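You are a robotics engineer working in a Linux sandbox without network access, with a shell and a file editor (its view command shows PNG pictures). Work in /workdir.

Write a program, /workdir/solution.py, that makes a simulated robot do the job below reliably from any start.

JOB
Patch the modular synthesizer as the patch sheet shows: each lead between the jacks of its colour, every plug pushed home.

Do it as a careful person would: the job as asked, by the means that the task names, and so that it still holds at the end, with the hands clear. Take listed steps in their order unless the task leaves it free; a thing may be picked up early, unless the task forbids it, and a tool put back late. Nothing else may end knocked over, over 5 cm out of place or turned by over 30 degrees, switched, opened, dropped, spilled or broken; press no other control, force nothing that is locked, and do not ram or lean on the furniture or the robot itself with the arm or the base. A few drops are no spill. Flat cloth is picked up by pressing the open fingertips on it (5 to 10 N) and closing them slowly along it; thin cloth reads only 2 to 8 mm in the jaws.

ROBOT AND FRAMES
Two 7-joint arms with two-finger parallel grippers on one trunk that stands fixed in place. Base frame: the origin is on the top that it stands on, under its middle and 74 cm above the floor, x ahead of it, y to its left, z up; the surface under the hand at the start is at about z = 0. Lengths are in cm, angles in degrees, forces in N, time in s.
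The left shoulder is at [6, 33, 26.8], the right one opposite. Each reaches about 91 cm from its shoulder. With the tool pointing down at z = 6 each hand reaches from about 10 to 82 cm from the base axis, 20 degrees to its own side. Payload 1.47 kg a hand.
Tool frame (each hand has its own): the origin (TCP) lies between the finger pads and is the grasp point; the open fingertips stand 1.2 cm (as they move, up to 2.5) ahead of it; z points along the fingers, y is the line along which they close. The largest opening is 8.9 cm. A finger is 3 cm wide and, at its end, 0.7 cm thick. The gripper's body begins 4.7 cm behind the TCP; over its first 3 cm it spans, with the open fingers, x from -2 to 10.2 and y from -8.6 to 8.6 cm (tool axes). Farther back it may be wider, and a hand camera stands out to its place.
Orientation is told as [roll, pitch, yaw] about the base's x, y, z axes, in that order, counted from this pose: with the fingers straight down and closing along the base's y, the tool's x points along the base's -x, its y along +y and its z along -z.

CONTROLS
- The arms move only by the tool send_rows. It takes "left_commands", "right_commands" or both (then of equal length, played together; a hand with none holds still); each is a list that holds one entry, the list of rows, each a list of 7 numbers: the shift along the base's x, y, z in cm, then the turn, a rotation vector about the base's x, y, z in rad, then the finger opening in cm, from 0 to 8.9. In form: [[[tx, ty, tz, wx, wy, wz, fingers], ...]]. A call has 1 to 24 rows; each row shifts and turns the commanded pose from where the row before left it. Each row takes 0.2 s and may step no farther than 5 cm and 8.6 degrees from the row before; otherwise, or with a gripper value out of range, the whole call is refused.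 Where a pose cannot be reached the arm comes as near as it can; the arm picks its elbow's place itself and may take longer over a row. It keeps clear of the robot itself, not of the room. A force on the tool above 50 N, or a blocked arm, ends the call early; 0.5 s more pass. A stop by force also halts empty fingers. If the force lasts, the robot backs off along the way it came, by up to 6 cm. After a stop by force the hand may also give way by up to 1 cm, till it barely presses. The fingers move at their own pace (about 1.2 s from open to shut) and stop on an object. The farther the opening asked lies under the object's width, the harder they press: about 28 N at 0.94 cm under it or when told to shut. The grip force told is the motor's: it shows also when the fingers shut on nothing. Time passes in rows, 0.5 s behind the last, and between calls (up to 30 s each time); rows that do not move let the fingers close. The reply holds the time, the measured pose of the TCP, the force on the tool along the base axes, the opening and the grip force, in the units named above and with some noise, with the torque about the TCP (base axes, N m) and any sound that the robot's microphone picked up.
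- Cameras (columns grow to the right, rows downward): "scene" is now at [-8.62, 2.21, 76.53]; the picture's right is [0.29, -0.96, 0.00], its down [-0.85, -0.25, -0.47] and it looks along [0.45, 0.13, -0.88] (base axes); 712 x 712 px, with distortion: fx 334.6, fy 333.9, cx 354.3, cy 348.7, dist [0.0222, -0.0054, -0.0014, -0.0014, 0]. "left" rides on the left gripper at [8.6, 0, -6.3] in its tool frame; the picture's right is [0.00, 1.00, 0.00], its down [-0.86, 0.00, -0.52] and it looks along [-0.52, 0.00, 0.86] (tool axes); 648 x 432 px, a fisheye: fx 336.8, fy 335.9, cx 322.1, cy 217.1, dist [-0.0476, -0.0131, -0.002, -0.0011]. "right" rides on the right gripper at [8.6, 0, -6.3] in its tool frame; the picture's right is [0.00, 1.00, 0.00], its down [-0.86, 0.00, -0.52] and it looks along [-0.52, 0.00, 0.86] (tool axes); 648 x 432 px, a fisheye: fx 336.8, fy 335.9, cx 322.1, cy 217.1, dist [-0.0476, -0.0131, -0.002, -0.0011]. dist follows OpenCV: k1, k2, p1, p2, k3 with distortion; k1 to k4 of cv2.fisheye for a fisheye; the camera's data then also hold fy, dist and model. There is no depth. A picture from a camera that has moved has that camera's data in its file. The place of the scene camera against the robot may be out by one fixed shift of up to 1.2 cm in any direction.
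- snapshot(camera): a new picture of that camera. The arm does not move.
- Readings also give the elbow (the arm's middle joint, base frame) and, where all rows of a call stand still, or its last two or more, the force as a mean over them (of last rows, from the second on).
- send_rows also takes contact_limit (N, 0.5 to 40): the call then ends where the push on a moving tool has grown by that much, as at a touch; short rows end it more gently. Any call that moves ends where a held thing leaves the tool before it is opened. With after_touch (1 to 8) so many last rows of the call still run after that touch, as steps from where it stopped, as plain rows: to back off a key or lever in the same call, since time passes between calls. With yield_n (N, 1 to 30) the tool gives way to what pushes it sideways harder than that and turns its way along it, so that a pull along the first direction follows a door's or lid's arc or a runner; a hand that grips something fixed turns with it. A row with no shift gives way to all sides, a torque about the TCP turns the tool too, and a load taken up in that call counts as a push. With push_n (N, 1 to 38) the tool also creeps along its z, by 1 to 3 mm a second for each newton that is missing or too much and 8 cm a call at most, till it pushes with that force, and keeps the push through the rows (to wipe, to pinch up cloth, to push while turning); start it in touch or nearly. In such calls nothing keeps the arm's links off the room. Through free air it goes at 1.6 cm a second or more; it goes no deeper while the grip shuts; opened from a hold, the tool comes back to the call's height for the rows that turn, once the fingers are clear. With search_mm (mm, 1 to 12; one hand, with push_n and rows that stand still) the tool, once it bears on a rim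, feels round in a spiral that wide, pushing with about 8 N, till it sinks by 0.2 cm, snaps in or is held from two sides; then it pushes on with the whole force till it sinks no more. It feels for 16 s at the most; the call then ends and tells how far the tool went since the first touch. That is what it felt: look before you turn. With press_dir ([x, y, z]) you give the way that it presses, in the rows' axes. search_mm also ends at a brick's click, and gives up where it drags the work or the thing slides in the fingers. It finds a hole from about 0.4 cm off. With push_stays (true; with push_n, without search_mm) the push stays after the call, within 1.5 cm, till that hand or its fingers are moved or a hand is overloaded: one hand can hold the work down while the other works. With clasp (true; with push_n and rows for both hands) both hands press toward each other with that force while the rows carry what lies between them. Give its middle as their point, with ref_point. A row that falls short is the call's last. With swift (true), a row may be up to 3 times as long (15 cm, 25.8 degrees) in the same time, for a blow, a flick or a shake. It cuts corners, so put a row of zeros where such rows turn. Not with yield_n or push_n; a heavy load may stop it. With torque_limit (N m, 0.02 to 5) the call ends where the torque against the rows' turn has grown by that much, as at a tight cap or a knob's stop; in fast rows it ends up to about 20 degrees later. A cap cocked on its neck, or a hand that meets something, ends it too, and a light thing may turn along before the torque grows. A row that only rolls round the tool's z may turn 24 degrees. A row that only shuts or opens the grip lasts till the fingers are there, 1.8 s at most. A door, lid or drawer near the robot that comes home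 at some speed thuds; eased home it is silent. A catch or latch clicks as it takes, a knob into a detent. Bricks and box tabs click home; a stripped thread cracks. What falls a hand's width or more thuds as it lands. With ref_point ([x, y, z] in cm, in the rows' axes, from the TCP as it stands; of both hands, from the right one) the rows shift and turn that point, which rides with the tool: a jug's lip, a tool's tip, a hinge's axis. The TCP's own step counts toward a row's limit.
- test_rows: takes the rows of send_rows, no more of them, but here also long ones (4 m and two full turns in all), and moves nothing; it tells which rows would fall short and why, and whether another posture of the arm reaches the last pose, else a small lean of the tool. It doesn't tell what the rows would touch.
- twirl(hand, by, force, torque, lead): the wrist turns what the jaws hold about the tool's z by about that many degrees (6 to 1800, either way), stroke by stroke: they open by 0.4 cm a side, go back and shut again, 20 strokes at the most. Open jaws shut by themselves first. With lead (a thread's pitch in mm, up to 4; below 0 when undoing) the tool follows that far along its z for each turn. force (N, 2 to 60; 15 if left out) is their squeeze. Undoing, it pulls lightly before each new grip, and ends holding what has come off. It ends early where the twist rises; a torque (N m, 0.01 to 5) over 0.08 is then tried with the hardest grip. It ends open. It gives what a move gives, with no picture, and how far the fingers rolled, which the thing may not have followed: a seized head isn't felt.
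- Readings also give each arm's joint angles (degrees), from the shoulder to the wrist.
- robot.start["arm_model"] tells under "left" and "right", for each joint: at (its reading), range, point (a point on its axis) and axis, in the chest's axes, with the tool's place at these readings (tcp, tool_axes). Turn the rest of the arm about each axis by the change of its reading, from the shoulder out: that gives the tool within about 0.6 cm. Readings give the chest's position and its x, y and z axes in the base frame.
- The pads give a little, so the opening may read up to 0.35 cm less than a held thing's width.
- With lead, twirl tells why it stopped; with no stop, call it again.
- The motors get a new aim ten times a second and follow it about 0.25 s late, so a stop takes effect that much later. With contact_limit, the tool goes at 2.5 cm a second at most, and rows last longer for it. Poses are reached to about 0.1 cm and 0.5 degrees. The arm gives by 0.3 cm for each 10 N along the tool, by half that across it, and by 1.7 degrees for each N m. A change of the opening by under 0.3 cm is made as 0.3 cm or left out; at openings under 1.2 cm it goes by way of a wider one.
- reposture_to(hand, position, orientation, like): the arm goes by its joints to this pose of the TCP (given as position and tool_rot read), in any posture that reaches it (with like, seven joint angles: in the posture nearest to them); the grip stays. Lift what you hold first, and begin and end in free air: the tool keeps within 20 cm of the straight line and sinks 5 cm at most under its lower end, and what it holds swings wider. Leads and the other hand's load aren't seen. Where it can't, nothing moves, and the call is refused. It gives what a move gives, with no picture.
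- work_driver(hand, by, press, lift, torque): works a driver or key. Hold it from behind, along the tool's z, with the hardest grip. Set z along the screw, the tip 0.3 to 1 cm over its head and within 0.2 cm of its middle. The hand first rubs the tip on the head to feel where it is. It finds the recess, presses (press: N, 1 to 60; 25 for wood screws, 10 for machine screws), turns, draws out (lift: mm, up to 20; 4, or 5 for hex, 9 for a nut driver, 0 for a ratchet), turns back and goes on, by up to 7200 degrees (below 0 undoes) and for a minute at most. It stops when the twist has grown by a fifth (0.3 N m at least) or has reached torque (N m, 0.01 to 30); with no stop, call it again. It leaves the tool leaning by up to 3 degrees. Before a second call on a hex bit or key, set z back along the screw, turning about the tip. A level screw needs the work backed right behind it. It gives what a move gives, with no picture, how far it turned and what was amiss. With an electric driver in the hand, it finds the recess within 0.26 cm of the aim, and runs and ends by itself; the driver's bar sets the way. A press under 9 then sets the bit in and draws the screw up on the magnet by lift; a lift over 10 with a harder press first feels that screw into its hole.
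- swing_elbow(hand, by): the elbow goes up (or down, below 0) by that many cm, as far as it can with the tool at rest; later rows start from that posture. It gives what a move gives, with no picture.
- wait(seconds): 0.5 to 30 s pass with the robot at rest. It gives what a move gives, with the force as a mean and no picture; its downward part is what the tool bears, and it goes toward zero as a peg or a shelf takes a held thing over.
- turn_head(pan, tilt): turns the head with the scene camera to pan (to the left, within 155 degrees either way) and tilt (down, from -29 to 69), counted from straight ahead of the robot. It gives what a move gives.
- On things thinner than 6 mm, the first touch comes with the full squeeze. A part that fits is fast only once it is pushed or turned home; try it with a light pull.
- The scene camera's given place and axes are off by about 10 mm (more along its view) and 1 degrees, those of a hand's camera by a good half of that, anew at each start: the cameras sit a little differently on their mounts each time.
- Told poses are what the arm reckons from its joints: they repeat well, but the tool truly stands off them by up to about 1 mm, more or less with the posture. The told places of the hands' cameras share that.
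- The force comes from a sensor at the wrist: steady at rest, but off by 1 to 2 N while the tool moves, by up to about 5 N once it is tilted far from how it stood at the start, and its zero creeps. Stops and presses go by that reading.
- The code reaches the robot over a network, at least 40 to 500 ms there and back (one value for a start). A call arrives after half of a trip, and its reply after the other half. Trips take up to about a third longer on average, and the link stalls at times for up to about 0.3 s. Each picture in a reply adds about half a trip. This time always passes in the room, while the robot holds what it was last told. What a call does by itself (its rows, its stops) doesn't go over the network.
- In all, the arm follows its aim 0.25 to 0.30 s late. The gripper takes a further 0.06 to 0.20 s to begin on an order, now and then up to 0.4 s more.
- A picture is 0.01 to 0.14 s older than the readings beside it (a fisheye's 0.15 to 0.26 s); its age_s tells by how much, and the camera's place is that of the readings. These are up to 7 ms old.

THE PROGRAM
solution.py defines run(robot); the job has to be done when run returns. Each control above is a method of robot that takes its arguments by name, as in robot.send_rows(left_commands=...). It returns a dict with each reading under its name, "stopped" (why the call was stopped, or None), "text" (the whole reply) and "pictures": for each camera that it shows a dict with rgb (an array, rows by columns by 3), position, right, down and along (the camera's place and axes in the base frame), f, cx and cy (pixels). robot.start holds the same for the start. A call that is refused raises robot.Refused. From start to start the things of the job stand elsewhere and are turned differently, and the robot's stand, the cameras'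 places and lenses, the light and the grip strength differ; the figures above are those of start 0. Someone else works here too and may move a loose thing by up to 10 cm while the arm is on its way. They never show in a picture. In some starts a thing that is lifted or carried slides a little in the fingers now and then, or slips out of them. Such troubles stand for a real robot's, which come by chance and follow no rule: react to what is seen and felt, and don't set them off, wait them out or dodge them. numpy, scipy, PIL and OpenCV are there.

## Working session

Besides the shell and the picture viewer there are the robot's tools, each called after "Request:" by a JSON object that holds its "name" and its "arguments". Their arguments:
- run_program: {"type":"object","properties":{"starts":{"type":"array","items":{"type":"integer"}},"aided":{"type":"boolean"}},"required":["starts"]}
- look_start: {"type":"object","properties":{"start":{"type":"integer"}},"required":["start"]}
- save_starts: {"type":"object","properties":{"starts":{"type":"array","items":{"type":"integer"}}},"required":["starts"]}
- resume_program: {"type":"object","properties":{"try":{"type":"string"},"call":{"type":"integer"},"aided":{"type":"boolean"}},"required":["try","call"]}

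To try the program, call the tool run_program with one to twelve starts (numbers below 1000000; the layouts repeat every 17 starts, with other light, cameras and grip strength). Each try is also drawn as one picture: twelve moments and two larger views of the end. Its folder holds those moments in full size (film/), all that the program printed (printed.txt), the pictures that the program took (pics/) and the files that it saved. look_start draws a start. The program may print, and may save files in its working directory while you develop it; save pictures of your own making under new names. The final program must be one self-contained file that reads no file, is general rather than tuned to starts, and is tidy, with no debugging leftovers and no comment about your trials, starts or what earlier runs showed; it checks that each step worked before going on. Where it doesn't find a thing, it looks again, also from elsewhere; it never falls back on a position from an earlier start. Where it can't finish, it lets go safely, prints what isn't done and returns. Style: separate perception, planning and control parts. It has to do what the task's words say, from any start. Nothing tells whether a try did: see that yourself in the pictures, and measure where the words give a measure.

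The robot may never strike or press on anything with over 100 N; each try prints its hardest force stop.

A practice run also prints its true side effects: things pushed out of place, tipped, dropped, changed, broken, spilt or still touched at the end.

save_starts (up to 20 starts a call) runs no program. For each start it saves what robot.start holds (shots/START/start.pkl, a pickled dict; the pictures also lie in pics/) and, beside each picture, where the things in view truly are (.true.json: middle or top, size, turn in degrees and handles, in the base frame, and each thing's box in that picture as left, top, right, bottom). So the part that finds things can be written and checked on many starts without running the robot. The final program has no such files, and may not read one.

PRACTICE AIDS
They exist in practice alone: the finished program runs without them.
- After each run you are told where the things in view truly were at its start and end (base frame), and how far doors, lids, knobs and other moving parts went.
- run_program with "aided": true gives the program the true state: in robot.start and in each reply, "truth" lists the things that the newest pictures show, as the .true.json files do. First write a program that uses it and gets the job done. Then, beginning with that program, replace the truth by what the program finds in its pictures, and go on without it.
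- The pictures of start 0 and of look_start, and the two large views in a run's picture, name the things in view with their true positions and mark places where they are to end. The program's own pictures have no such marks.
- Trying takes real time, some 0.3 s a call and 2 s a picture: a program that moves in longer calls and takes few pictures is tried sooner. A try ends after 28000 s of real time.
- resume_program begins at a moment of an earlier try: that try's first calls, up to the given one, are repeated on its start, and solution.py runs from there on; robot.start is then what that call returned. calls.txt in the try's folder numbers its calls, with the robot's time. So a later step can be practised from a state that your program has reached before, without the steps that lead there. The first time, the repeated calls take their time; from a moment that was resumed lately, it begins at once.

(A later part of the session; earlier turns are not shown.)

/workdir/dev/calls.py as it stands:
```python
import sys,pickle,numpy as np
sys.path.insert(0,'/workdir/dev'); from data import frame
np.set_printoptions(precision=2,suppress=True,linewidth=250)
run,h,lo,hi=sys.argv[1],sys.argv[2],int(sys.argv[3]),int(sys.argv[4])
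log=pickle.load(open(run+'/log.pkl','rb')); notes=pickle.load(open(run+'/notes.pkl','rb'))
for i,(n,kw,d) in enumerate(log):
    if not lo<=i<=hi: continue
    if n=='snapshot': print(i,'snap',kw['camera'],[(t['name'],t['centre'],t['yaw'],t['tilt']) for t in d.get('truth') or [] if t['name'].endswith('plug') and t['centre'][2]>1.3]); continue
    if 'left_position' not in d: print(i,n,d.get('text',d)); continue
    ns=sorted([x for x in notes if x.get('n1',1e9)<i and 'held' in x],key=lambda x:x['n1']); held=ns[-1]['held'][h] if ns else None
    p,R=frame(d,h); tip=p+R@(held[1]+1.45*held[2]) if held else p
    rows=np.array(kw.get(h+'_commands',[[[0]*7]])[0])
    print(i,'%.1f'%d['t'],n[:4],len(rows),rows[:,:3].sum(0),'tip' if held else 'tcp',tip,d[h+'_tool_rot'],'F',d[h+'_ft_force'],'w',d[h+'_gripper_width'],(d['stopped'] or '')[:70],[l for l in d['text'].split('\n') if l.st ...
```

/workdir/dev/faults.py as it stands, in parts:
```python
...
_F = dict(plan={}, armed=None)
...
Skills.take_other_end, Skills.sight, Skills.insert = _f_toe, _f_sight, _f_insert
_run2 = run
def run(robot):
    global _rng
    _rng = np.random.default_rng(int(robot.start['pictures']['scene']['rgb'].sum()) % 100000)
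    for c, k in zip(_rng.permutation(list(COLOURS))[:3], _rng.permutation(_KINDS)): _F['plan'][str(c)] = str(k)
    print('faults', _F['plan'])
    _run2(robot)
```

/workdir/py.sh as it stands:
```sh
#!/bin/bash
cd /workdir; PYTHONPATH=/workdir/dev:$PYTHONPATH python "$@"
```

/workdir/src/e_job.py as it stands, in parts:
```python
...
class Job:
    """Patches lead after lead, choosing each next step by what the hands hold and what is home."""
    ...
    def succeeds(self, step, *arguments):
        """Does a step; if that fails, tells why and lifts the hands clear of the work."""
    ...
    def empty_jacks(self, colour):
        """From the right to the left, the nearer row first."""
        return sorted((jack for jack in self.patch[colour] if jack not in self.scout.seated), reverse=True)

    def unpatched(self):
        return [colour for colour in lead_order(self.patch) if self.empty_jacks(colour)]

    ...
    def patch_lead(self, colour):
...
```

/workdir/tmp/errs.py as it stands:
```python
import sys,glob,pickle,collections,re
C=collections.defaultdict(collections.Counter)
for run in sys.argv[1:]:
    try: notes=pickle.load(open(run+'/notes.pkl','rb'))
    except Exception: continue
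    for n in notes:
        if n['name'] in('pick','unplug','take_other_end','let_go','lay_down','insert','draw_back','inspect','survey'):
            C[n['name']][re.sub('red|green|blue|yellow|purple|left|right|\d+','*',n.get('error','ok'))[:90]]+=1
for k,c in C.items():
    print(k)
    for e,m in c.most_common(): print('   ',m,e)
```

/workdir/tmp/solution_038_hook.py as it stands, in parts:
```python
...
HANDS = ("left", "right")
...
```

View /workdir/runs/038_start87/film.png

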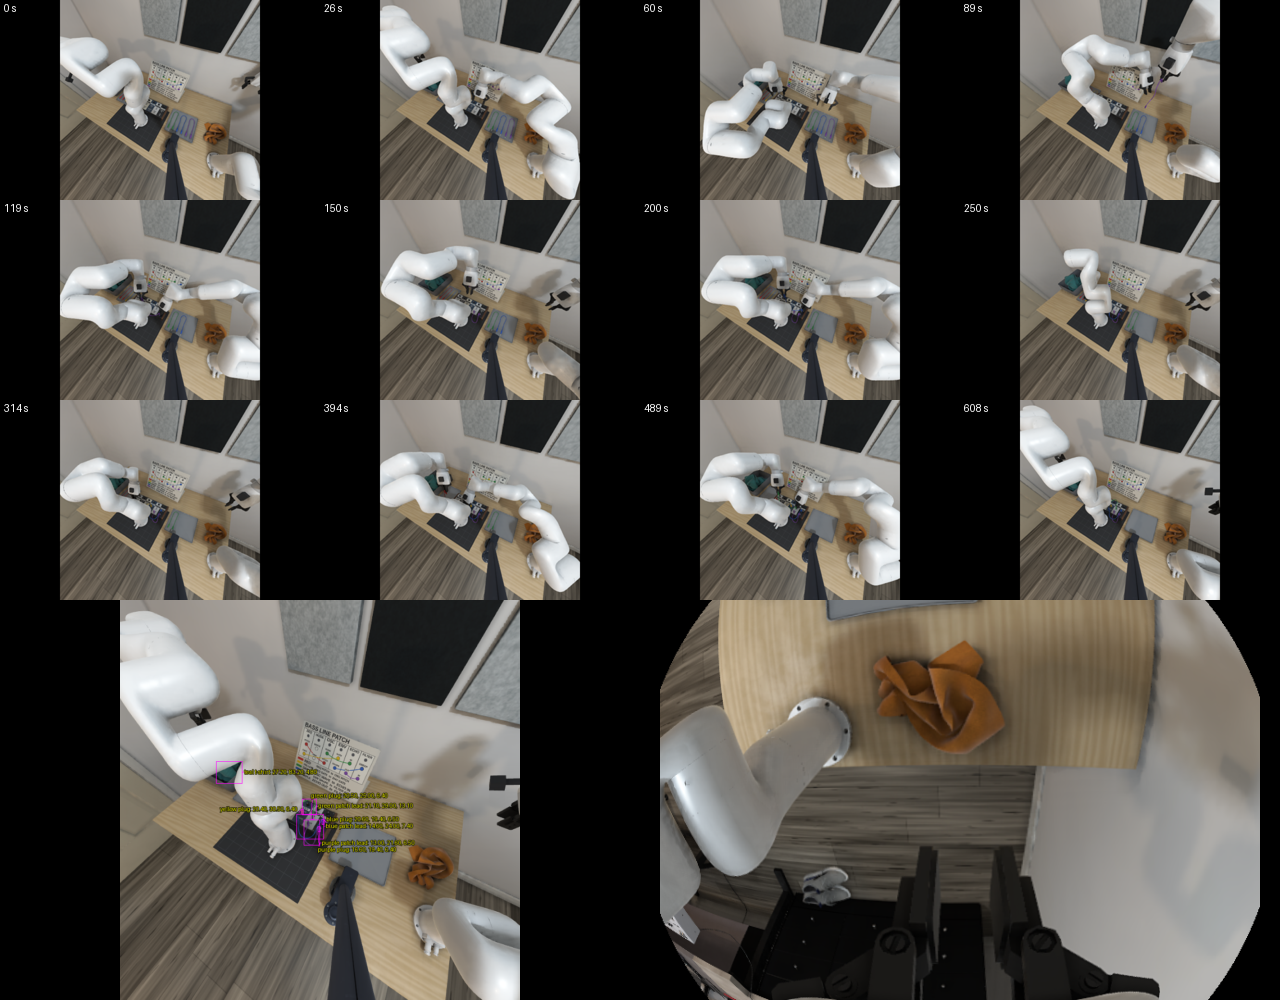

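Request:
{"name": "run_program", "arguments": {"starts": [119,122,126,127,128,129,130,131,133,134,135,125]}}

```text
start 119: the program ran to its end; ended at 615 s after 338 calls; force stops 0; side effects: none; picture: runs/039_start119/film.png
truly, at the start (base frame, cm): red patch lead middle [30.4, 55.4, 0.8]; red plug middle [20.7, 57.5, 1.1], turned -90.0 degrees; red plug middle [20.7, 53.5, 1.1], turned -90.0 degrees; yellow patch lead middle [30.4, 47.5, 0.8]; yellow plug middle [20.7, 49.5, 1.1], turned -90.0 degrees; yellow plug middle [20.7, 45.5, 1.1], turned -90.0 degrees; green patch lead middle [29.2, -3.7, 0.8]; green plug middle [19.4, -1.9, 1.1], turned -89.0 degrees; green plug middle [19.5, -5.9, 1.1], turned -89.0 degrees; blue patch lead middle [29.3, -11.7, 0.8]; blue plug middle [19.6, -9.9, 1.1], turned -89.0 degrees; blue plug middle [19.7, -13.9, 1.1], turned -89.0 degrees; purple patch lead middle [29.5, -19.6, 0.8]; purple plug middle [19.8, -17.9, 1.1], turned -89.0 degrees; purple plug middle [19.9, -21.9, 1.1], turned -89.0 degrees; teal t-shirt middle [32.3, 73.2, 4.8], its own corners (two of the hem, then the upper outer ends) [[33.1, 63.8, 0.7], [30.4, 74.2, 0.6], [45.2, 65.1, 1.6], [26.3, 66.3, 0.5]], the middle of its top edge [35.5, 84.2, 0.9], 12% lying open
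truly, at the end (base frame, cm): red patch lead middle [25.1, 33.1, 11.9]; red plug middle [22.1, 25.2, 6.4], turned -17.0 degrees; red plug middle [25.8, 36.4, 6.5], turned 106.0 degrees; yellow patch lead middle [20.5, 27.2, 9.4]; yellow plug middle [21.8, 36.3, 6.4], turned 107.0 degrees; yellow plug middle [26.3, 19.7, 6.4], turned -80.0 degrees; green patch lead middle [21.3, 20.2, 9.1]; green plug middle [26.1, 25.3, 6.4], turned -101.0 degrees; green plug middle [26.4, 14.2, 6.5], turned 76.0 degrees; blue patch lead middle [20.7, 13.3, 7.1]; blue plug middle [26.6, 8.7, 6.4], turned 77.0 degrees; blue plug middle [22.3, 19.6, 6.5], turned -174.0 degrees; purple patch lead middle [19.2, 11.1, 6.4]; purple plug middle [22.6, 8.5, 6.4], turned 77.0 degrees; purple plug middle [22.4, 14.1, 6.5], turned -175.0 degrees; teal t-shirt middle [32.3, 73.2, 4.8], its own corners (two of the hem, then the upper outer ends) [[33.1, 63.8, 0.7], [30.4, 74.2, 0.6], [45.2, 65.1, 1.6], [26.3, 66.3, 0.5]], the middle of its top edge [35.5, 84.2, 0.9], 12% lying open
cpu 83.3 t 615.0

start 122: the program ran to its end; ended at 619 s after 327 calls; force stops 0; side effects: none; picture: runs/039_start122/film.png
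truly, at the start (base frame, cm): red patch lead middle [37.6, 60.9, 0.8]; red plug middle [27.8, 62.5, 1.1], turned -87.0 degrees; red plug middle [28.0, 58.5, 1.1], turned -87.0 degrees; yellow patch lead middle [38.0, 53.0, 0.8]; yellow plug middle [28.2, 54.5, 1.1], turned -87.0 degrees; yellow plug middle [28.3, 50.5, 1.1], turned -87.0 degrees; green patch lead middle [35.4, 1.5, 0.8]; green plug middle [25.6, 3.5, 1.1], turned -90.0 degrees; green plug middle [25.6, -0.5, 1.1], turned -90.0 degrees; blue patch lead middle [35.4, -6.5, 0.8]; blue plug middle [25.6, -4.5, 1.1], turned -90.0 degrees; blue plug middle [25.6, -8.5, 1.1], turned -90.0 degrees; purple patch lead middle [35.4, -14.5, 0.8]; purple plug middle [25.6, -12.5, 1.1], turned -90.0 degrees; purple plug middle [25.6, -16.5, 1.1], turned -90.0 degrees; wide lead tray middle [33.0, -6.5, 0.5], turned -90.0 degrees
truly, at the end (base frame, cm): red patch lead middle [23.9, 37.0, 8.9]; red plug middle [26.1, 30.0, 6.4], turned -24.0 degrees; red plug middle [30.8, 40.8, 6.4], turned 109.0 degrees; yellow patch lead middle [24.3, 31.8, 8.6]; yellow plug middle [26.8, 41.1, 6.4], turned 107.0 degrees; yellow plug middle [29.8, 24.2, 6.4], turned -96.0 degrees; green patch lead middle [24.9, 25.1, 9.1]; green plug middle [30.2, 29.7, 6.5], turned -101.0 degrees; green plug middle [29.5, 18.7, 6.4], turned 76.0 degrees; blue patch lead middle [23.6, 18.1, 7.2]; blue plug middle [29.1, 13.1, 6.4], turned 75.0 degrees; blue plug middle [25.8, 24.4, 6.5], turned -174.0 degrees; purple patch lead middle [21.9, 16.0, 6.5]; purple plug middle [25.1, 13.4, 6.5], turned 76.0 degrees; purple plug middle [25.5, 18.9, 6.5], turned -175.0 degrees; teal t-shirt middle [37.2, 78.2, 4.8], its own corners (two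 of the hem, then the upper outer ends) [[38.1, 68.8, 0.7], [35.3, 79.2, 0.6], [50.2, 70.1, 1.6], [31.3, 71.3, 0.5]], the middle of its top edge [40.5, 89.2, 0.9], 12% lying open
cpu 59.0 t 619.3

start 126: the program ran to its end; ended at 598 s after 341 calls; force stops 0; side effects: none; picture: runs/039_start126/film.png
truly, at the start (base frame, cm): red patch lead middle [29.6, 60.7, 0.8]; red plug middle [19.8, 62.5, 1.1], turned -89.0 degrees; red plug middle [19.9, 58.5, 1.1], turned -89.0 degrees; yellow patch lead middle [29.7, 52.7, 0.8]; yellow plug middle [20.0, 54.5, 1.1], turned -89.0 degrees; yellow plug middle [20.1, 50.5, 1.1], turned -89.0 degrees; green patch lead middle [30.4, 1.5, 0.8]; green plug middle [20.7, 3.5, 1.1], turned -90.0 degrees; green plug middle [20.6, -0.5, 1.1], turned -90.0 degrees; blue patch lead middle [30.4, -6.5, 0.8]; blue plug middle [20.6, -4.5, 1.1], turned -90.0 degrees; blue plug middle [20.6, -8.5, 1.1], turned -90.0 degrees; purple patch lead middle [30.4, -14.5, 0.8]; purple plug middle [20.6, -12.5, 1.1], turned -90.0 degrees; purple plug middle [20.6, -16.5, 1.1], turned -90.0 degrees; teal t-shirt middle [32.3, 78.2, 4.8], its own corners (two of the hem, then the upper outer ends) [[33.1, 68.8, 0.7], [30.4, 79.2, 0.6], [45.2, 70.1, 1.6], [26.3, 71.3, 0.5]], the middle of its top edge [35.5, 89.2, 0.9], 12% lying open
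truly, at the end (base frame, cm): red patch lead middle [24.5, 37.5, 12.6]; red plug middle [20.8, 29.8, 6.4], turned -26.0 degrees; red plug middle [24.5, 41.0, 6.4], turned 112.0 degrees; yellow patch lead middle [19.2, 32.0, 9.5]; yellow plug middle [20.5, 40.9, 6.4], turned 95.0 degrees; yellow plug middle [25.0, 24.3, 6.4], turned -96.0 degrees; green patch lead middle [20.0, 24.8, 9.1]; green plug middle [24.8, 29.9, 6.4], turned -106.0 degrees; green plug middle [25.1, 18.8, 6.4], turned 76.0 degrees; blue patch lead middle [19.4, 17.8, 7.1]; blue plug middle [25.3, 13.2, 6.4], turned 76.0 degrees; blue plug middle [21.0, 24.2, 6.4], turned -175.0 degrees; purple patch lead middle [17.9, 15.6, 6.4]; purple plug middle [21.3, 13.1, 6.4], turned 77.0 degrees; purple plug middle [21.1, 18.7, 6.4], turned -175.0 degrees; teal t-shirt middle [32.3, 78.2, 4.8], its own corners (two of the hem, then the upper outer ends) [[33.1, 68.8, 0.7], [30.4, 79.2, 0.6], [45.2, 70.1, 1.6], [26.3, 71.3, 0.5]], the middle of its top edge [35.5, 89.2, 0.9], 12% lying open
cpu 81.1 t 597.5

start 127: the program ran to its end; ended at 647 s after 314 calls; force stops 0; side effects: none; picture: runs/039_start127/film.png
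truly, at the start (base frame, cm): red patch lead middle [30.4, 60.4, 0.8]; red plug middle [20.7, 62.5, 1.1], turned -90.0 degrees; red plug middle [20.7, 58.5, 1.1], turned -90.0 degrees; yellow patch lead middle [30.4, 52.5, 0.8]; yellow plug middle [20.7, 54.5, 1.1], turned -90.0 degrees; yellow plug middle [20.7, 50.5, 1.1], turned -90.0 degrees; green patch lead middle [30.4, 1.5, 0.8]; green plug middle [20.7, 3.5, 1.1], turned -90.0 degrees; green plug middle [20.6, -0.5, 1.1], turned -90.0 degrees; blue patch lead middle [30.4, -6.5, 0.8]; blue plug middle [20.6, -4.5, 1.1], turned -90.0 degrees; blue plug middle [20.6, -8.5, 1.1], turned -90.0 degrees; purple patch lead middle [30.4, -14.5, 0.8]; purple plug middle [20.6, -12.5, 1.1], turned -90.0 degrees; purple plug middle [20.6, -16.5, 1.1], turned -90.0 degrees; patch sheet middle [55.1, 20.6, 13.3], turned -82.0 degrees
truly, at the end (base frame, cm): red patch lead middle [20.1, 35.8, 8.5]; red plug middle [22.8, 29.1, 6.4], turned -30.0 degrees; red plug middle [26.4, 40.4, 6.5], turned 106.0 degrees; yellow patch lead middle [21.1, 31.0, 8.2]; yellow plug middle [22.4, 40.2, 6.5], turned 106.0 degrees; yellow plug middle [27.0, 23.8, 6.4], turned -96.0 degrees; green patch lead middle [22.4, 25.1, 10.7]; green plug middle [26.8, 29.3, 6.4], turned -97.0 degrees; green plug middle [27.3, 18.2, 6.4], turned 75.0 degrees; blue patch lead middle [21.9, 18.4, 8.8]; blue plug middle [27.5, 12.7, 6.4], turned 73.0 degrees; blue plug middle [23.1, 23.6, 6.4], turned -174.0 degrees; purple patch lead middle [20.0, 15.0, 6.4]; purple plug middle [23.5, 12.5, 6.4], turned 77.0 degrees; purple plug middle [23.3, 18.0, 6.4], turned -174.0 degrees; teal t-shirt middle [32.3, 78.2, 4.8], its own corners (two of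 the hem, then the upper outer ends) [[33.1, 68.8, 0.7], [30.4, 79.2, 0.6], [45.2, 70.1, 1.6], [26.3, 71.3, 0.5]], the middle of its top edge [35.5, 89.2, 0.9], 12% lying open
cpu 59.3 t 646.6

start 128: the program ran to its end; ended at 601 s after 312 calls; force stops 0; side effects: none; picture: runs/039_start128/film.png
truly, at the start (base frame, cm): red patch lead middle [35.4, 60.4, 0.8]; red plug middle [25.7, 62.5, 1.1], turned -90.0 degrees; red plug middle [25.7, 58.5, 1.1], turned -90.0 degrees; yellow patch lead middle [35.4, 52.5, 0.8]; yellow plug middle [25.7, 54.5, 1.1], turned -90.0 degrees; yellow plug middle [25.7, 50.5, 1.1], turned -90.0 degrees; green patch lead middle [35.5, -0.9, 0.8]; green plug middle [26.1, 2.4, 1.1], turned -98.0 degrees; green plug middle [25.5, -1.5, 1.1], turned -98.0 degrees; blue patch lead middle [34.3, -8.8, 0.8]; blue plug middle [25.0, -5.5, 1.1], turned -98.0 degrees; blue plug middle [24.4, -9.5, 1.1], turned -98.0 degrees; purple patch lead middle [33.2, -16.7, 0.8]; purple plug middle [23.9, -13.4, 1.1], turned -98.0 degrees; purple plug middle [23.3, -17.4, 1.1], turned -98.0 degrees; wide lead tray middle [32.0, -8.5, 0.5], turned -98.0 degrees
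truly, at the end (base frame, cm): red patch lead middle [26.1, 36.5, 8.5]; red plug middle [27.8, 29.6, 6.4], turned -26.0 degrees; red plug middle [33.1, 40.2, 6.4], turned 105.0 degrees; yellow patch lead middle [26.3, 31.6, 8.2]; yellow plug middle [29.1, 40.7, 6.4], turned 105.0 degrees; yellow plug middle [31.2, 23.7, 6.4], turned -96.0 degrees; green patch lead middle [26.3, 24.6, 8.8]; green plug middle [31.8, 29.2, 6.4], turned -105.0 degrees; green plug middle [30.6, 18.1, 6.4], turned 76.0 degrees; blue patch lead middle [24.8, 17.8, 7.2]; blue plug middle [30.0, 12.6, 6.5], turned 76.0 degrees; blue plug middle [27.2, 24.1, 6.5], turned -174.0 degrees; purple patch lead middle [22.9, 15.8, 6.4]; purple plug middle [26.0, 13.1, 6.4], turned 77.0 degrees; purple plug middle [26.6, 18.6, 6.4], turned -175.0 degrees; teal t-shirt middle [37.3, 78.2, 4.8], its own corners (two of the hem, then the upper outer ends) [[38.1, 68.8, 0.7], [35.4, 79.2, 0.6], [50.2, 70.1, 1.6], [31.3, 71.3, 0.5]], the middle of its top edge [40.5, 89.2, 0.9], 12% lying open
cpu 59.5 t 601.2

start 129: the program ran to its end; ended at 687 s after 337 calls; force stops 0; side effects: none; picture: runs/039_start129/film.png
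truly, at the start (base frame, cm): red patch lead middle [35.4, 65.4, 0.8]; red plug middle [25.7, 67.5, 1.1], turned -90.0 degrees; red plug middle [25.7, 63.5, 1.1], turned -90.0 degrees; yellow patch lead middle [35.4, 57.5, 0.8]; yellow plug middle [25.7, 59.5, 1.1], turned -90.0 degrees; yellow plug middle [25.7, 55.5, 1.1], turned -90.0 degrees; green patch lead middle [35.4, 6.5, 0.8]; green plug middle [25.7, 8.5, 1.1], turned -90.0 degrees; green plug middle [25.7, 4.5, 1.1], turned -90.0 degrees; blue patch lead middle [35.4, -1.5, 0.8]; blue plug middle [25.6, 0.5, 1.1], turned -90.0 degrees; blue plug middle [25.6, -3.5, 1.1], turned -90.0 degrees; purple patch lead middle [35.4, -9.5, 0.8]; purple plug middle [25.6, -7.5, 1.1], turned -90.0 degrees; purple plug middle [25.6, -11.5, 1.1], turned -90.0 degrees; wide lead tray middle [33.0, -1.5, 0.5], turned -90.0 degrees
truly, at the end (base frame, cm): red patch lead middle [23.8, 40.2, 8.6]; red plug middle [26.5, 33.4, 6.4], turned -35.0 degrees; red plug middle [30.2, 44.6, 6.4], turned 106.0 degrees; yellow patch lead middle [24.7, 35.2, 8.2]; yellow plug middle [26.2, 44.5, 6.4], turned 106.0 degrees; yellow plug middle [30.6, 27.9, 6.4], turned -95.0 degrees; green patch lead middle [25.6, 28.4, 9.0]; green plug middle [30.4, 33.5, 6.4], turned -106.0 degrees; green plug middle [30.7, 22.4, 6.4], turned 76.0 degrees; blue patch lead middle [25.0, 21.5, 7.2]; blue plug middle [30.8, 16.8, 6.4], turned 73.0 degrees; blue plug middle [26.6, 27.8, 6.5], turned -174.0 degrees; purple patch lead middle [23.4, 19.2, 6.4]; purple plug middle [26.8, 16.7, 6.4], turned 77.0 degrees; purple plug middle [26.7, 22.3, 6.4], turned -175.0 degrees; orange polishing cloth middle [36.1, -28.5, 1.7], its own corners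 [[29.6, -22.3, 0.1], [27.1, -29.9, 0.6], [44.2, -30.6, 0.1], [40.6, -19.4, 0.1]], 26% lying open
cpu 58.4 t 686.3

start 130: the program ran to its end; ended at 548 s after 337 calls; force stops 0; side effects: none; picture: runs/039_start130/film.png
truly, at the start (base frame, cm): red patch lead middle [30.7, 65.6, 0.8]; red plug middle [20.9, 67.3, 1.1], turned -88.0 degrees; red plug middle [21.0, 63.3, 1.1], turned -88.0 degrees; yellow patch lead middle [30.9, 57.7, 0.8]; yellow plug middle [21.2, 59.3, 1.1], turned -88.0 degrees; yellow plug middle [21.3, 55.3, 1.1], turned -88.0 degrees; green patch lead middle [29.9, 5.4, 0.8]; green plug middle [20.2, 7.8, 1.1], turned -92.0 degrees; green plug middle [20.0, 3.8, 1.1], turned -92.0 degrees; blue patch lead middle [29.5, -2.6, 0.8]; blue plug middle [19.9, -0.2, 1.1], turned -92.0 degrees; blue plug middle [19.8, -4.2, 1.1], turned -92.0 degrees; purple patch lead middle [29.3, -10.5, 0.8]; purple plug middle [19.6, -8.2, 1.1], turned -92.0 degrees; purple plug middle [19.5, -12.2, 1.1], turned -92.0 degrees; patch sheet middle [54.9, 24.0, 13.3], turned -89.0 degrees
truly, at the end (base frame, cm): red patch lead middle [20.9, 42.0, 8.6]; red plug middle [22.7, 35.2, 6.4], turned -30.0 degrees; red plug middle [28.0, 45.7, 6.4], turned 109.0 degrees; yellow patch lead middle [21.1, 37.1, 8.3]; yellow plug middle [24.0, 46.2, 6.5], turned 106.0 degrees; yellow plug middle [26.0, 29.2, 6.4], turned -96.0 degrees; green patch lead middle [21.1, 30.0, 8.7]; green plug middle [26.6, 34.7, 6.5], turned -103.0 degrees; green plug middle [25.3, 23.6, 6.4], turned 75.0 degrees; blue patch lead middle [19.5, 23.3, 7.2]; blue plug middle [24.7, 18.1, 6.4], turned 76.0 degrees; blue plug middle [22.0, 29.6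, 6.4], turned -174.0 degrees; purple patch lead middle [17.6, 21.2, 6.4]; purple plug middle [20.7, 18.6, 6.4], turned 78.0 degrees; purple plug middle [21.4, 24.1, 6.4], turned -175.0 degrees; teal t-shirt middle [32.3, 83.2, 4.8], its own corners (two of the hem, then the upper outer ends) [[33.1, 73.8, 0.7], [30.4, 84.2, 0.6], [45.2, 75.1, 1.6], [26.3, 76.3, 0.5]], the middle of its top edge [35.5, 94.2, 0.9], 12% lying open
cpu 61.1 t 548.1

start 131: the program ran to its end; ended at 585 s after 334 calls; force stops 0; side effects: none; picture: runs/039_start131/film.png
truly, at the start (base frame, cm): red patch lead middle [30.4, 55.5, 0.8]; red plug middle [20.6, 57.5, 1.1], turned -90.0 degrees; red plug middle [20.6, 53.5, 1.1], turned -90.0 degrees; yellow patch lead middle [30.4, 47.5, 0.8]; yellow plug middle [20.6, 49.5, 1.1], turned -90.0 degrees; yellow plug middle [20.6, 45.5, 1.1], turned -90.0 degrees; green patch lead middle [31.0, -5.0, 0.8]; green plug middle [21.4, -2.2, 1.1], turned -95.0 degrees; green plug middle [21.1, -6.2, 1.1], turned -95.0 degrees; blue patch lead middle [30.2, -13.0, 0.8]; blue plug middle [20.7, -10.2, 1.1], turned -95.0 degrees; blue plug middle [20.4, -14.1, 1.1], turned -95.0 degrees; purple patch lead middle [29.6, -20.9, 0.8]; purple plug middle [20.1, -18.1, 1.1], turned -95.0 degrees; purple plug middle [19.7, -22.1, 1.1], turned -95.0 degrees; teal t-shirt middle [32.2, 73.2, 4.8], its own corners (two of the hem, then the upper outer ends) [[33.1, 63.8, 0.7], [30.3, 74.2, 0.6], [45.2, 65.1, 1.6], [26.3, 66.3, 0.5]], the middle of its top edge [35.5, 84.2, 0.9], 12% lying open
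truly, at the end (base frame, cm): red patch lead middle [26.2, 33.5, 12.6]; red plug middle [22.1, 25.9, 6.4], turned -29.0 degrees; red plug middle [26.2, 36.9, 6.4], turned 105.0 degrees; yellow patch lead middle [20.4, 27.8, 9.2]; yellow plug middle [22.2, 37.0, 6.4], turned 106.0 degrees; yellow plug middle [26.0, 20.3, 6.4], turned -82.0 degrees; green patch lead middle [21.1, 20.9, 9.1]; green plug middle [26.1, 25.8, 6.5], turned -106.0 degrees; green plug middle [26.0, 14.7, 6.4], turned 76.0 degrees; blue patch lead middle [20.2, 14.0, 7.1]; blue plug middle [25.9, 9.2, 6.4], turned 75.0 degrees; blue plug middle [22.0, 20.3, 6.4], turned -174.0 degrees; purple patch lead middle [18.6, 11.8, 6.4]; purple plug middle [21.9, 9.2, 6.4], turned 77.0 degrees; purple plug middle [22.0, 14.8, 6.4], turned -175.0 degrees; teal t-shirt middle [32.2, 73.2, 4.8], its own corners (two of the hem, then the upper outer ends) [[33.1, 63.8, 0.7], [30.3, 74.2, 0.6], [45.2, 65.1, 1.6], [26.3, 66.3, 0.5]], the middle of its top edge [35.5, 84.2, 0.9], 12% lying open
cpu 80.7 t 584.6

start 133: the program ran to its end; ended at 579 s after 309 calls; force stops 0; side effects: none; picture: runs/039_start133/film.png
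truly, at the start (base frame, cm): red patch lead middle [30.4, 65.4, 0.8]; red plug middle [20.7, 67.5, 1.1], turned -90.0 degrees; red plug middle [20.7, 63.5, 1.1], turned -90.0 degrees; yellow patch lead middle [30.4, 57.5, 0.8]; yellow plug middle [20.7, 59.5, 1.1], turned -90.0 degrees; yellow plug middle [20.7, 55.5, 1.1], turned -90.0 degrees; green patch lead middle [30.4, 6.5, 0.8]; green plug middle [20.7, 8.5, 1.1], turned -90.0 degrees; green plug middle [20.7, 4.5, 1.1], turned -90.0 degrees; blue patch lead middle [30.4, -1.5, 0.8]; blue plug middle [20.6, 0.5, 1.1], turned -90.0 degrees; blue plug middle [20.6, -3.5, 1.1], turned -90.0 degrees; purple patch lead middle [30.4, -9.5, 0.8]; purple plug middle [20.6, -7.5, 1.1], turned -90.0 degrees; purple plug middle [20.6, -11.5, 1.1], turned -90.0 degrees; wide lead tray middle [28.0, -1.5, 0.5], turned -90.0 degrees
truly, at the end (base frame, cm): red patch lead middle [20.6, 40.7, 8.4]; red plug middle [22.8, 34.0, 6.4], turned -30.0 degrees; red plug middle [27.2, 44.9, 6.5], turned 106.0 degrees; yellow patch lead middle [21.3, 36.0, 8.1]; yellow plug middle [23.3, 45.1, 6.4], turned 106.0 degrees; yellow plug middle [26.6, 28.3, 6.4], turned -97.0 degrees; green patch lead middle [21.6, 29.1, 9.1]; green plug middle [26.8, 33.9, 6.4], turned -107.0 degrees; green plug middle [26.4, 22.7, 6.5], turned 76.0 degrees; blue patch lead middle [20.6, 22.1, 7.2]; blue plug middle [26.2, 17.2, 6.4], turned 76.0 degrees; blue plug middle [22.6, 28.4, 6.5], turned -174.0 degrees; purple patch lead middle [18.9, 19.9, 6.4]; purple plug middle [22.2, 17.4, 6.4], turned 76.0 degrees; purple plug middle [22.4, 22.9, 6.4], turned -175.0 degrees; teal t-shirt middle [32.3, 83.2, 4.8], its own corners (two of the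 hem, then the upper outer ends) [[33.1, 73.8, 0.7], [30.4, 84.2, 0.6], [45.2, 75.1, 1.6], [26.3, 76.3, 0.5]], the middle of its top edge [35.5, 94.2, 0.9], 12% lying open
cpu 59.6 t 578.9

start 134: the program ran to its end; ended at 534 s after 309 calls; force stops 0; side effects: none; picture: runs/039_start134/film.png
truly, at the start (base frame, cm): red patch lead middle [30.4, 60.4, 0.8]; red plug middle [20.7, 62.5, 1.1], turned -90.0 degrees; red plug middle [20.7, 58.5, 1.1], turned -90.0 degrees; yellow patch lead middle [30.4, 52.5, 0.8]; yellow plug middle [20.7, 54.5, 1.1], turned -90.0 degrees; yellow plug middle [20.7, 50.5, 1.1], turned -90.0 degrees; green patch lead middle [30.7, -1.1, 0.8]; green plug middle [21.3, 2.4, 1.1], turned -99.0 degrees; green plug middle [20.7, -1.5, 1.1], turned -99.0 degrees; blue patch lead middle [29.4, -9.0, 0.8]; blue plug middle [20.1, -5.5, 1.1], turned -99.0 degrees; blue plug middle [19.5, -9.4, 1.1], turned -99.0 degrees; purple patch lead middle [28.1, -16.9, 0.8]; purple plug middle [18.8, -13.4, 1.1], turned -99.0 degrees; purple plug middle [18.2, -17.3, 1.1], turned -99.0 degrees; teal t-shirt middle [32.3, 78.2, 4.8], its own corners (two of the hem, then the upper outer ends) [[33.1, 68.8, 0.7], [30.4, 79.2, 0.6], [45.2, 70.1, 1.6], [26.3, 71.3, 0.5]], the middle of its top edge [35.5, 89.2, 0.9], 12% lying open
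truly, at the end (base frame, cm): red patch lead middle [20.3, 36.3, 8.6]; red plug middle [22.7, 29.5, 6.4], turned -17.0 degrees; red plug middle [27.1, 40.5, 6.5], turned 106.0 degrees; yellow patch lead middle [21.0, 31.4, 8.3]; yellow plug middle [23.1, 40.6, 6.5], turned 106.0 degrees; yellow plug middle [26.5, 23.9, 6.4], turned -95.0 degrees; green patch lead middle [21.6, 24.5, 8.8]; green plug middle [26.7, 29.4, 6.4], turned -98.0 degrees; green plug middle [26.3, 18.3, 6.4], turned 75.0 degrees; blue patch lead middle [20.5, 17.6, 7.1]; blue plug middle [26.1, 12.8, 6.4], turned 76.0 degrees; blue plug middle [22.5, 24.0, 6.4], turned -175.0 degrees; purple patch lead middle [18.8, 15.5, 6.4]; purple plug middle [22.1, 12.9, 6.4], turned 76.0 degrees; purple plug middle [22.3, 18.4, 6.4], turned -176.0 degrees; teal t-shirt middle [32.3, 78.2, 4.8], its own corners (two of the hem, then the upper outer ends) [[33.1, 68.8, 0.7], [30.4, 79.2, 0.6], [45.2, 70.1, 1.6], [26.3, 71.3, 0.5]], the middle of its top edge [35.5, 89.2, 0.9], 12% lying open
cpu 59.5 t 533.5

start 135: the program ran to its end; ended at 528 s after 306 calls; force stops 0; side effects: none; picture: runs/039_start135/film.png
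truly, at the start (base frame, cm): red patch lead middle [30.4, 60.4, 0.8]; red plug middle [20.7, 62.5, 1.1], turned -90.0 degrees; red plug middle [20.7, 58.5, 1.1], turned -90.0 degrees; yellow patch lead middle [30.4, 52.5, 0.8]; yellow plug middle [20.7, 54.5, 1.1], turned -90.0 degrees; yellow plug middle [20.7, 50.5, 1.1], turned -90.0 degrees; green patch lead middle [31.7, -1.2, 0.8]; green plug middle [22.5, 2.5, 1.1], turned -100.0 degrees; green plug middle [21.8, -1.4, 1.1], turned -100.0 degrees; blue patch lead middle [30.3, -9.1, 0.8]; blue plug middle [21.1, -5.3, 1.1], turned -100.0 degrees; blue plug middle [20.4, -9.3, 1.1], turned -100.0 degrees; purple patch lead middle [28.9, -16.9, 0.8]; purple plug middle [19.6, -13.2, 1.1], turned -100.0 degrees; purple plug middle [18.9, -17.1, 1.1], turned -100.0 degrees; modular synthesizer middle [27.7, 26.9, 3.3], turned -96.0 degrees
truly, at the end (base frame, cm): red patch lead middle [21.4, 36.9, 8.4]; red plug middle [23.2, 30.2, 6.4], turned -26.0 degrees; red plug middle [28.3, 40.8, 6.5], turned 106.0 degrees; yellow patch lead middle [22.0, 32.1, 7.8]; yellow plug middle [24.3, 41.2, 6.5], turned 106.0 degrees; yellow plug middle [26.6, 24.2, 6.4], turned -96.0 degrees; green patch lead middle [21.7, 25.1, 9.0]; green plug middle [27.2, 29.8, 6.4], turned -107.0 degrees; green plug middle [26.0, 18.7, 6.5], turned 77.0 degrees; blue patch lead middle [20.2, 18.3, 7.2]; blue plug middle [25.5, 13.2, 6.5], turned 75.0 degrees; blue plug middle [22.6, 24.6, 6.5], turned -176.0 degrees; purple patch lead middle [18.4, 16.3, 6.5]; purple plug middle [21.5, 13.6, 6.4], turned 77.0 degrees; purple plug middle [22.1, 19.1, 6.5], turned -176.0 degrees; teal t-shirt middle [32.3, 78.2, 4.8], its own corners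 (two of the hem, then the upper outer ends) [[33.1, 68.8, 0.7], [30.4, 79.2, 0.6], [45.2, 70.1, 1.6], [26.3, 71.3, 0.5]], the middle of its top edge [35.5, 89.2, 0.9], 12% lying open
cpu 59.7 t 527.7

start 125: the program ran to its end; ended at 649 s after 361 calls; force stops 0; side effects: none; picture: runs/039_start125/film.png
truly, at the start (base frame, cm): red patch lead middle [27.0, 65.7, 0.8]; red plug middle [17.2, 67.4, 1.1], turned -88.0 degrees; red plug middle [17.3, 63.4, 1.1], turned -88.0 degrees; yellow patch lead middle [27.3, 57.8, 0.8]; yellow plug middle [17.5, 59.4, 1.1], turned -88.0 degrees; yellow plug middle [17.6, 55.4, 1.1], turned -88.0 degrees; green patch lead middle [25.4, 6.5, 0.8]; green plug middle [15.7, 8.5, 1.1], turned -90.0 degrees; green plug middle [15.7, 4.5, 1.1], turned -90.0 degrees; blue patch lead middle [25.4, -1.5, 0.8]; blue plug middle [15.6, 0.5, 1.1], turned -90.0 degrees; blue plug middle [15.6, -3.5, 1.1], turned -90.0 degrees; purple patch lead middle [25.4, -9.5, 0.8]; purple plug middle [15.6, -7.5, 1.1], turned -90.0 degrees; purple plug middle [15.6, -11.5, 1.1], turned -90.0 degrees; teal t-shirt middle [27.3, 83.2, 4.8], its own corners (two of the hem, then the upper outer ends) [[28.1, 73.8, 0.7], [25.4, 84.2, 0.6], [40.2, 75.1, 1.6], [21.3, 76.3, 0.5]], the middle of its top edge [30.5, 94.2, 0.9], 12% lying open
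truly, at the end (base frame, cm): red patch lead middle [22.3, 40.0, 12.8]; red plug middle [16.9, 33.3, 6.4], turned -31.0 degrees; red plug middle [20.7, 44.5, 6.4], turned 106.0 degrees; yellow patch lead middle [17.8, 36.2, 9.5]; yellow plug middle [16.7, 44.4, 6.4], turned 108.0 degrees; yellow plug middle [21.1, 27.8, 6.4], turned -96.0 degrees; green patch lead middle [23.5, 26.8, 12.5]; green plug middle [20.9, 33.4, 6.4], turned -109.0 degrees; green plug middle [21.2, 22.3, 6.4], turned 77.0 degrees; blue patch lead middle [15.4, 21.4, 7.2]; blue plug middle [21.3, 16.8, 6.4], turned 77.0 degrees; blue plug middle [17.0, 27.8, 6.5], turned -173.0 degrees; purple patch lead middle [13.9, 19.3, 6.5]; purple plug middle [17.3, 16.7, 6.4], turned 77.0 degrees; purple plug middle [17.2, 22.2, 6.5], turned -175.0 degrees; teal t-shirt middle [27.3, 83.2, 4.8], its own corners (two of the hem, then the upper outer ends) [[28.1, 73.8, 0.7], [25.4, 84.2, 0.6], [40.2, 75.1, 1.6], [21.3, 76.3, 0.5]], the middle of its top edge [30.5, 94.2, 0.9], 12% lying open
cpu 94.9 t 648.8
```

```bash
cd /workdir; cp -r src tmp/src_039; python -W ignore tmp/errs.py runs/039*; ./py.sh tmp/offs.py runs/039_start* | tail -16; ./py.sh tmp/offs2.py runs/039_start* | head -2
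python - <<'EOF'
s=open('/workdir/dev/faults.py').read()
i=s.index("_run2 = run")
s=s[:i]+'''_run2 = run
_DROPS = ['lift', 'second', 'hung', 'carry_a', 'carry_b', 'lift', 'second']
def _do(self):
    self.succeeds(self.survey)
    order = self.unpatched(); k = _rng.integers(len(order))
    kind = _DROPS[_rng.integers(len(_DROPS))]
    todo = order[max(0, k - 1):k + 1] if kind == 'second' else [order[k]]
    _F['plan'][order[k]] = kind
    print('faults', _F['plan'], 'leads', todo)
    self.STEPS = 14
    for colour in todo: self.patch_lead(colour)
    for hand in HANDS: self.succeeds(self.scout.rest, hand)
    print('RESULT', {c: not self.empty_jacks(c) for c in todo})
Job.do = _do
def run(robot):
    global _rng
    _rng = np.random.default_rng(int(robot.start['pictures']['scene']['rgb'].sum()) % 100000)
    _run2(robot)
'''
open('/workdir/dev/faults2.py','w').write(s)
EOF
./build.sh dev/hook.py dev/faults2.py
```

```text
survey
    12 ok
pick
    60 ok
take_other_end
    60 ok
insert
    120 ok
inspect
    17 ok
draw_back
    5 ok
runs/039_start119 282 left [ 0.    0.19 -0.    3.   33.02  1.  ]
runs/039_start122 285 left [ 0.    0.36 -0.02  5.   33.22  1.  ]
runs/039_start125 64 left [ 0.   -0.17 -0.07  2.   33.54  1.  ]
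runs/039_start126 170 left [ 1.    0.17  0.04  3.   30.1   1.  ]
runs/039_start129 159 right [ 0.    0.66 -0.11  7.   33.66  0.  ]
runs/039_start130 106 right [ 1.    0.2  -0.08  3.   29.8   0.  ]
runs/039_start130 303 left [ 0.    0.16 -0.03  3.   32.95  1.  ]
runs/039_start131 282 left [ 0.    0.21  0.08  3.   33.45  1.  ]
hanging 60 along 0.03 0.11 across -0.01 0.04 pecks [ 0 54  1  3  0  1  0  1]
lying 60 along 0.0 0.05 across -0.02 0.03 pecks [ 0 58  0  2]
30 33.5 49 0.02 0.08
33.5 35 11 0.04 0.21
35 37 0 nan nan
37 42 0 nan nan
0 24 lean 0.2 0.6 fit [-0.021  0.039] sd 0.141 0.14
1 36 lean -0.1 0.3 fit [-0.081  0.009] sd 0.089 0.085
2090 solution.py/workdir/tmp/offs.py:19: RuntimeWarning: Mean of empty slice.
  q=r[(r[:,4]>lo)&(r[:,4]<=hi)]; print(lo,hi,len(q),q[:,1].mean().round(2),q[:,1].std().round(2))
numpy/_core/_methods.py:144: RuntimeWarning: invalid value encountered in scalar divide
  ret = ret.dtype.type(ret / rcount)
numpy/_core/_methods.py:222: RuntimeWarning: Degrees of freedom <= 0 for slice
  ret = _var(a, axis=axis, dtype=dtype, out=out, ddof=ddof,
numpy/_core/_methods.py:180: RuntimeWarning: invalid value encountered in divide
  arrmean = um.true_divide(arrmean, div, out=arrmean,
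numpy/_core/_methods.py:214: RuntimeWarning: invalid value encountered in scalar divide
  ret = ret.dtype.type(ret / rcount)
```

```bash
cd /workdir; python dev/notes.py runs/039_start129 135 190 | cut -c1-260 | head -70; ./py.sh dev/calls.py runs/039_start129 right 140 165 | cut -c1-220; ls runs/039_start129/pics | head -80 | tr '\n' ' '
```

```text
136 147 t284+22 pick (,yellow) -> None
136 139 t284+6 find_lead (,yellow) -> (Pl[24.54 59.44  1.05][-1.   -0.01 -0.  ],Pl[24.55 55.43  1.05][-1. -0.  0.])
136 136 t284+0 search_pose () -> [36.25 60.22 19.32  0.   35.  ]
146 146 t303+0 barrel_ends (,yellow) -> (0.02,0.08)
147 157 t305+24 take_other_end (,left,yellow) -> None
147 149 t305+11 hang (,left) -> None
150 155 t318+6 sight (,right,yellow) -> Pl[28.8  -0.12 15.6 ][ 0.02 -0.   -1.  ]
151 151 t318+0 find_hanging (,yellow) -> Pl[29.16 -1.07 16.16][ 0.05 -0.   -1.  ]
153 153 t321+0 find_hanging (,yellow) -> Pl[29.4  -0.59 15.9 ][ 0.16 -0.09 -0.98]
153 153 t321+0 triangulate (yellow) -> Pl[28.85 -0.11 15.64][ 0.05  0.01 -1.  ]
155 155 t324+0 find_hanging (,yellow) -> Pl[29.18 -1.13 16.11][ 0.06 -0.03 -1.  ]
155 155 t324+0 triangulate (yellow) -> Pl[28.85 -0.12 15.6 ][ 0.05 -0.   -1.  ]
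157 192 t330+64 insert (,right,yellow,(3,0)) -> None
159 159 t334+0 barrel_ends (,yellow) -> (-0.04,-0.08)
159 183 t334+43 enter (,right) -> None
183 190 t377+10 push_home (,right,yellow) -> None
183 190 t377+10 press (,right) -> None
190 192 t387+7 withdraw (,right,(3,0)) -> None
140 293.9 send 1 [0 0 0] tcp [ 33.87 -24.61  31.61] [0.6, -14.9, 135.0] F [-0.1, -0.1, 0.2] w 2.2  
141 snap left []
142 297.5 send 1 [0 0 0] tcp [ 33.86 -24.62  31.61] [0.6, -14.9, 135.0] F [-0.3, -0.1, 0.3] w 2.2  
143 299.8 send 1 [0 0 0] tcp [ 33.86 -24.62  31.61] [0.6, -14.9, 135.0] F [-0.1, -0.3, 0.2] w 2.2 stopped in row 7 (left hand): the force on the tool changed by as much 
144 301.1 send 1 [0 0 0] tcp [ 33.86 -24.61  31.61] [0.6, -14.9, 135.0] F [-0.1, 0.0, 0.4] w 2.2  
145 302.8 send 1 [0 0 0] tcp [ 33.86 -24.61  31.61] [0.6, -14.9, 135.0] F [-0.2, 0.0, 0.3] w 2.2  
146 snap left []
147 305.3 send 1 [0 0 0] tcp [ 33.87 -24.62  31.61] [0.6, -14.9, 135.0] F [-0.1, -0.1, 0.4] w 2.2  
148 310.6 send 1 [0 0 0] tcp [ 33.86 -24.62  31.61] [0.6, -14.9, 135.0] F [-0.1, -0.1, 0.4] w 2.2  
149 316.0 send 1 [0 0 0] tcp [ 33.87 -24.62  31.61] [0.6, -14.9, 135.0] F [-0.2, 0.0, 0.4] w 2.2  
150 318.4 send 7 [-3.78 13.73 -6.47] tcp [ 30.02 -10.89  25.08] [0.0, -31.9, 125.1] F [0.0, -0.3, 0.4] w 3.28  
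151 snap right []
152 321.3 send 6 [ 6.95  7.38 -0.44] tcp [37.02 -3.44 24.71] [0.0, -31.9, 125.1] F [-0.2, -0.3, 0.4] w 3.28  
153 snap right []
154 324.0 send 4 [-7.39 -6.51  0.38] tcp [ 29.66 -10.    25.06] [-0.1, -31.9, 125.0] F [0.0, -0.3, 0.3] w 3.28  
155 snap right []
156 328.0 send 10 [-0.02  8.65 -5.97] tcp [29.58 -1.39 19.07] [0.2, -33.1, 124.8] F [-0.1, -0.4, 0.4] w 3.28  
157 329.7 send 1 [0. 0. 0.] tcp [29.6  -1.4  19.07] [0.2, -33.1, 124.7] F [-0.1, -0.5, 0.4] w 1.12  
158 334.3 send 17 [ 2.46 28.9  -1.95] tip [30.59 27.82 12.2 ] [0.2, -33.8, 165.1] F [-0.4, -0.5, 0.5] w 1.08  
159 snap right []
160 337.5 send 6 [-0.21 -0.66 -5.98] tip [30.42 27.19  6.23] [0.2, -33.8, 165.1] F [-0.2, -0.2, 0.4] w 1.08  
161 338.9 send 2 [-0.04 -0.03 -0.6 ] tip [30.38 27.15  5.6 ] [0.2, -33.8, 165.1] F [-0.2, -0.5, 0.5] w 1.08  
162 341.3 send 10 [ 0.   0.  -1.5] tip [30.39 27.21  5.41] [0.2, -33.8, 165.1] F [-0.1, -0.5, 1.1] w 1.08 stopped in row 7 (right hand): the force on the tool changed by as muc 
163 342.6 send 2 [0.  0.  0.5] tip [30.4  27.22  5.9 ] [0.2, -33.8, 165.1] F [-0.1, -0.3, 0.0] w 1.08  
164 344.0 send 2 [ 0.92  0.38 -0.04] tip [31.32 27.62  5.89] [0.1, -33.8, 165.1] F [-0.1, -0.4, 0.3] w 1.08  
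165 346.3 send 10 [ 0.   0.  -1.5] tip [31.29 27.61  5.41] [0.2, -33.9, 165.1] F [-0.4, -0.3, 1.2] w 1.08 stopped in row 7 (right hand): the force on the tool changed by as muc 
000_left.json 000_left.png 000_right.json 000_right.png 000_scene.json 000_scene.png 005_right.json 005_right.png 009_right.json 009_right.png 012_right.json 012_right.png 014_right.json 014_right.png 017_right.json 017_right.png 019_right.json 019_right.png 023_left.json 023_left.png 026_left.json 026_left.png 028_left.json 028_left.png 031_left.json 031_left.png 035_right.json 035_right.png 038_right.json 038_right.png 044_right.json 044_right.png 052_left.json 052_left.png 054_left.json 054_left.png 057_left.json 057_left.png 062_right.json 062_right.png 085_left.json 085_left.png 106_right.json 106_right.png 109_right.json 109_right.png 115_right.json 115_right.png 121_left.json 121_left.png 124_left.json 124_left.png 126_left.json 126_left.png 131_right.json 131_right.png 152_left.json 152_left.png 171_left.json 171_left.png 174_left.json 174_left.png 179_left.json 179_left.png 185_right.json 185_right.png 187_right.json 187_right.png 189_right.json 189_right.png 194_right.json 194_right.png 232_left.json 232_left.png 253_left.json 253_left.png 256_left.json 256_left.png 261_left.json 261_left.png 
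```

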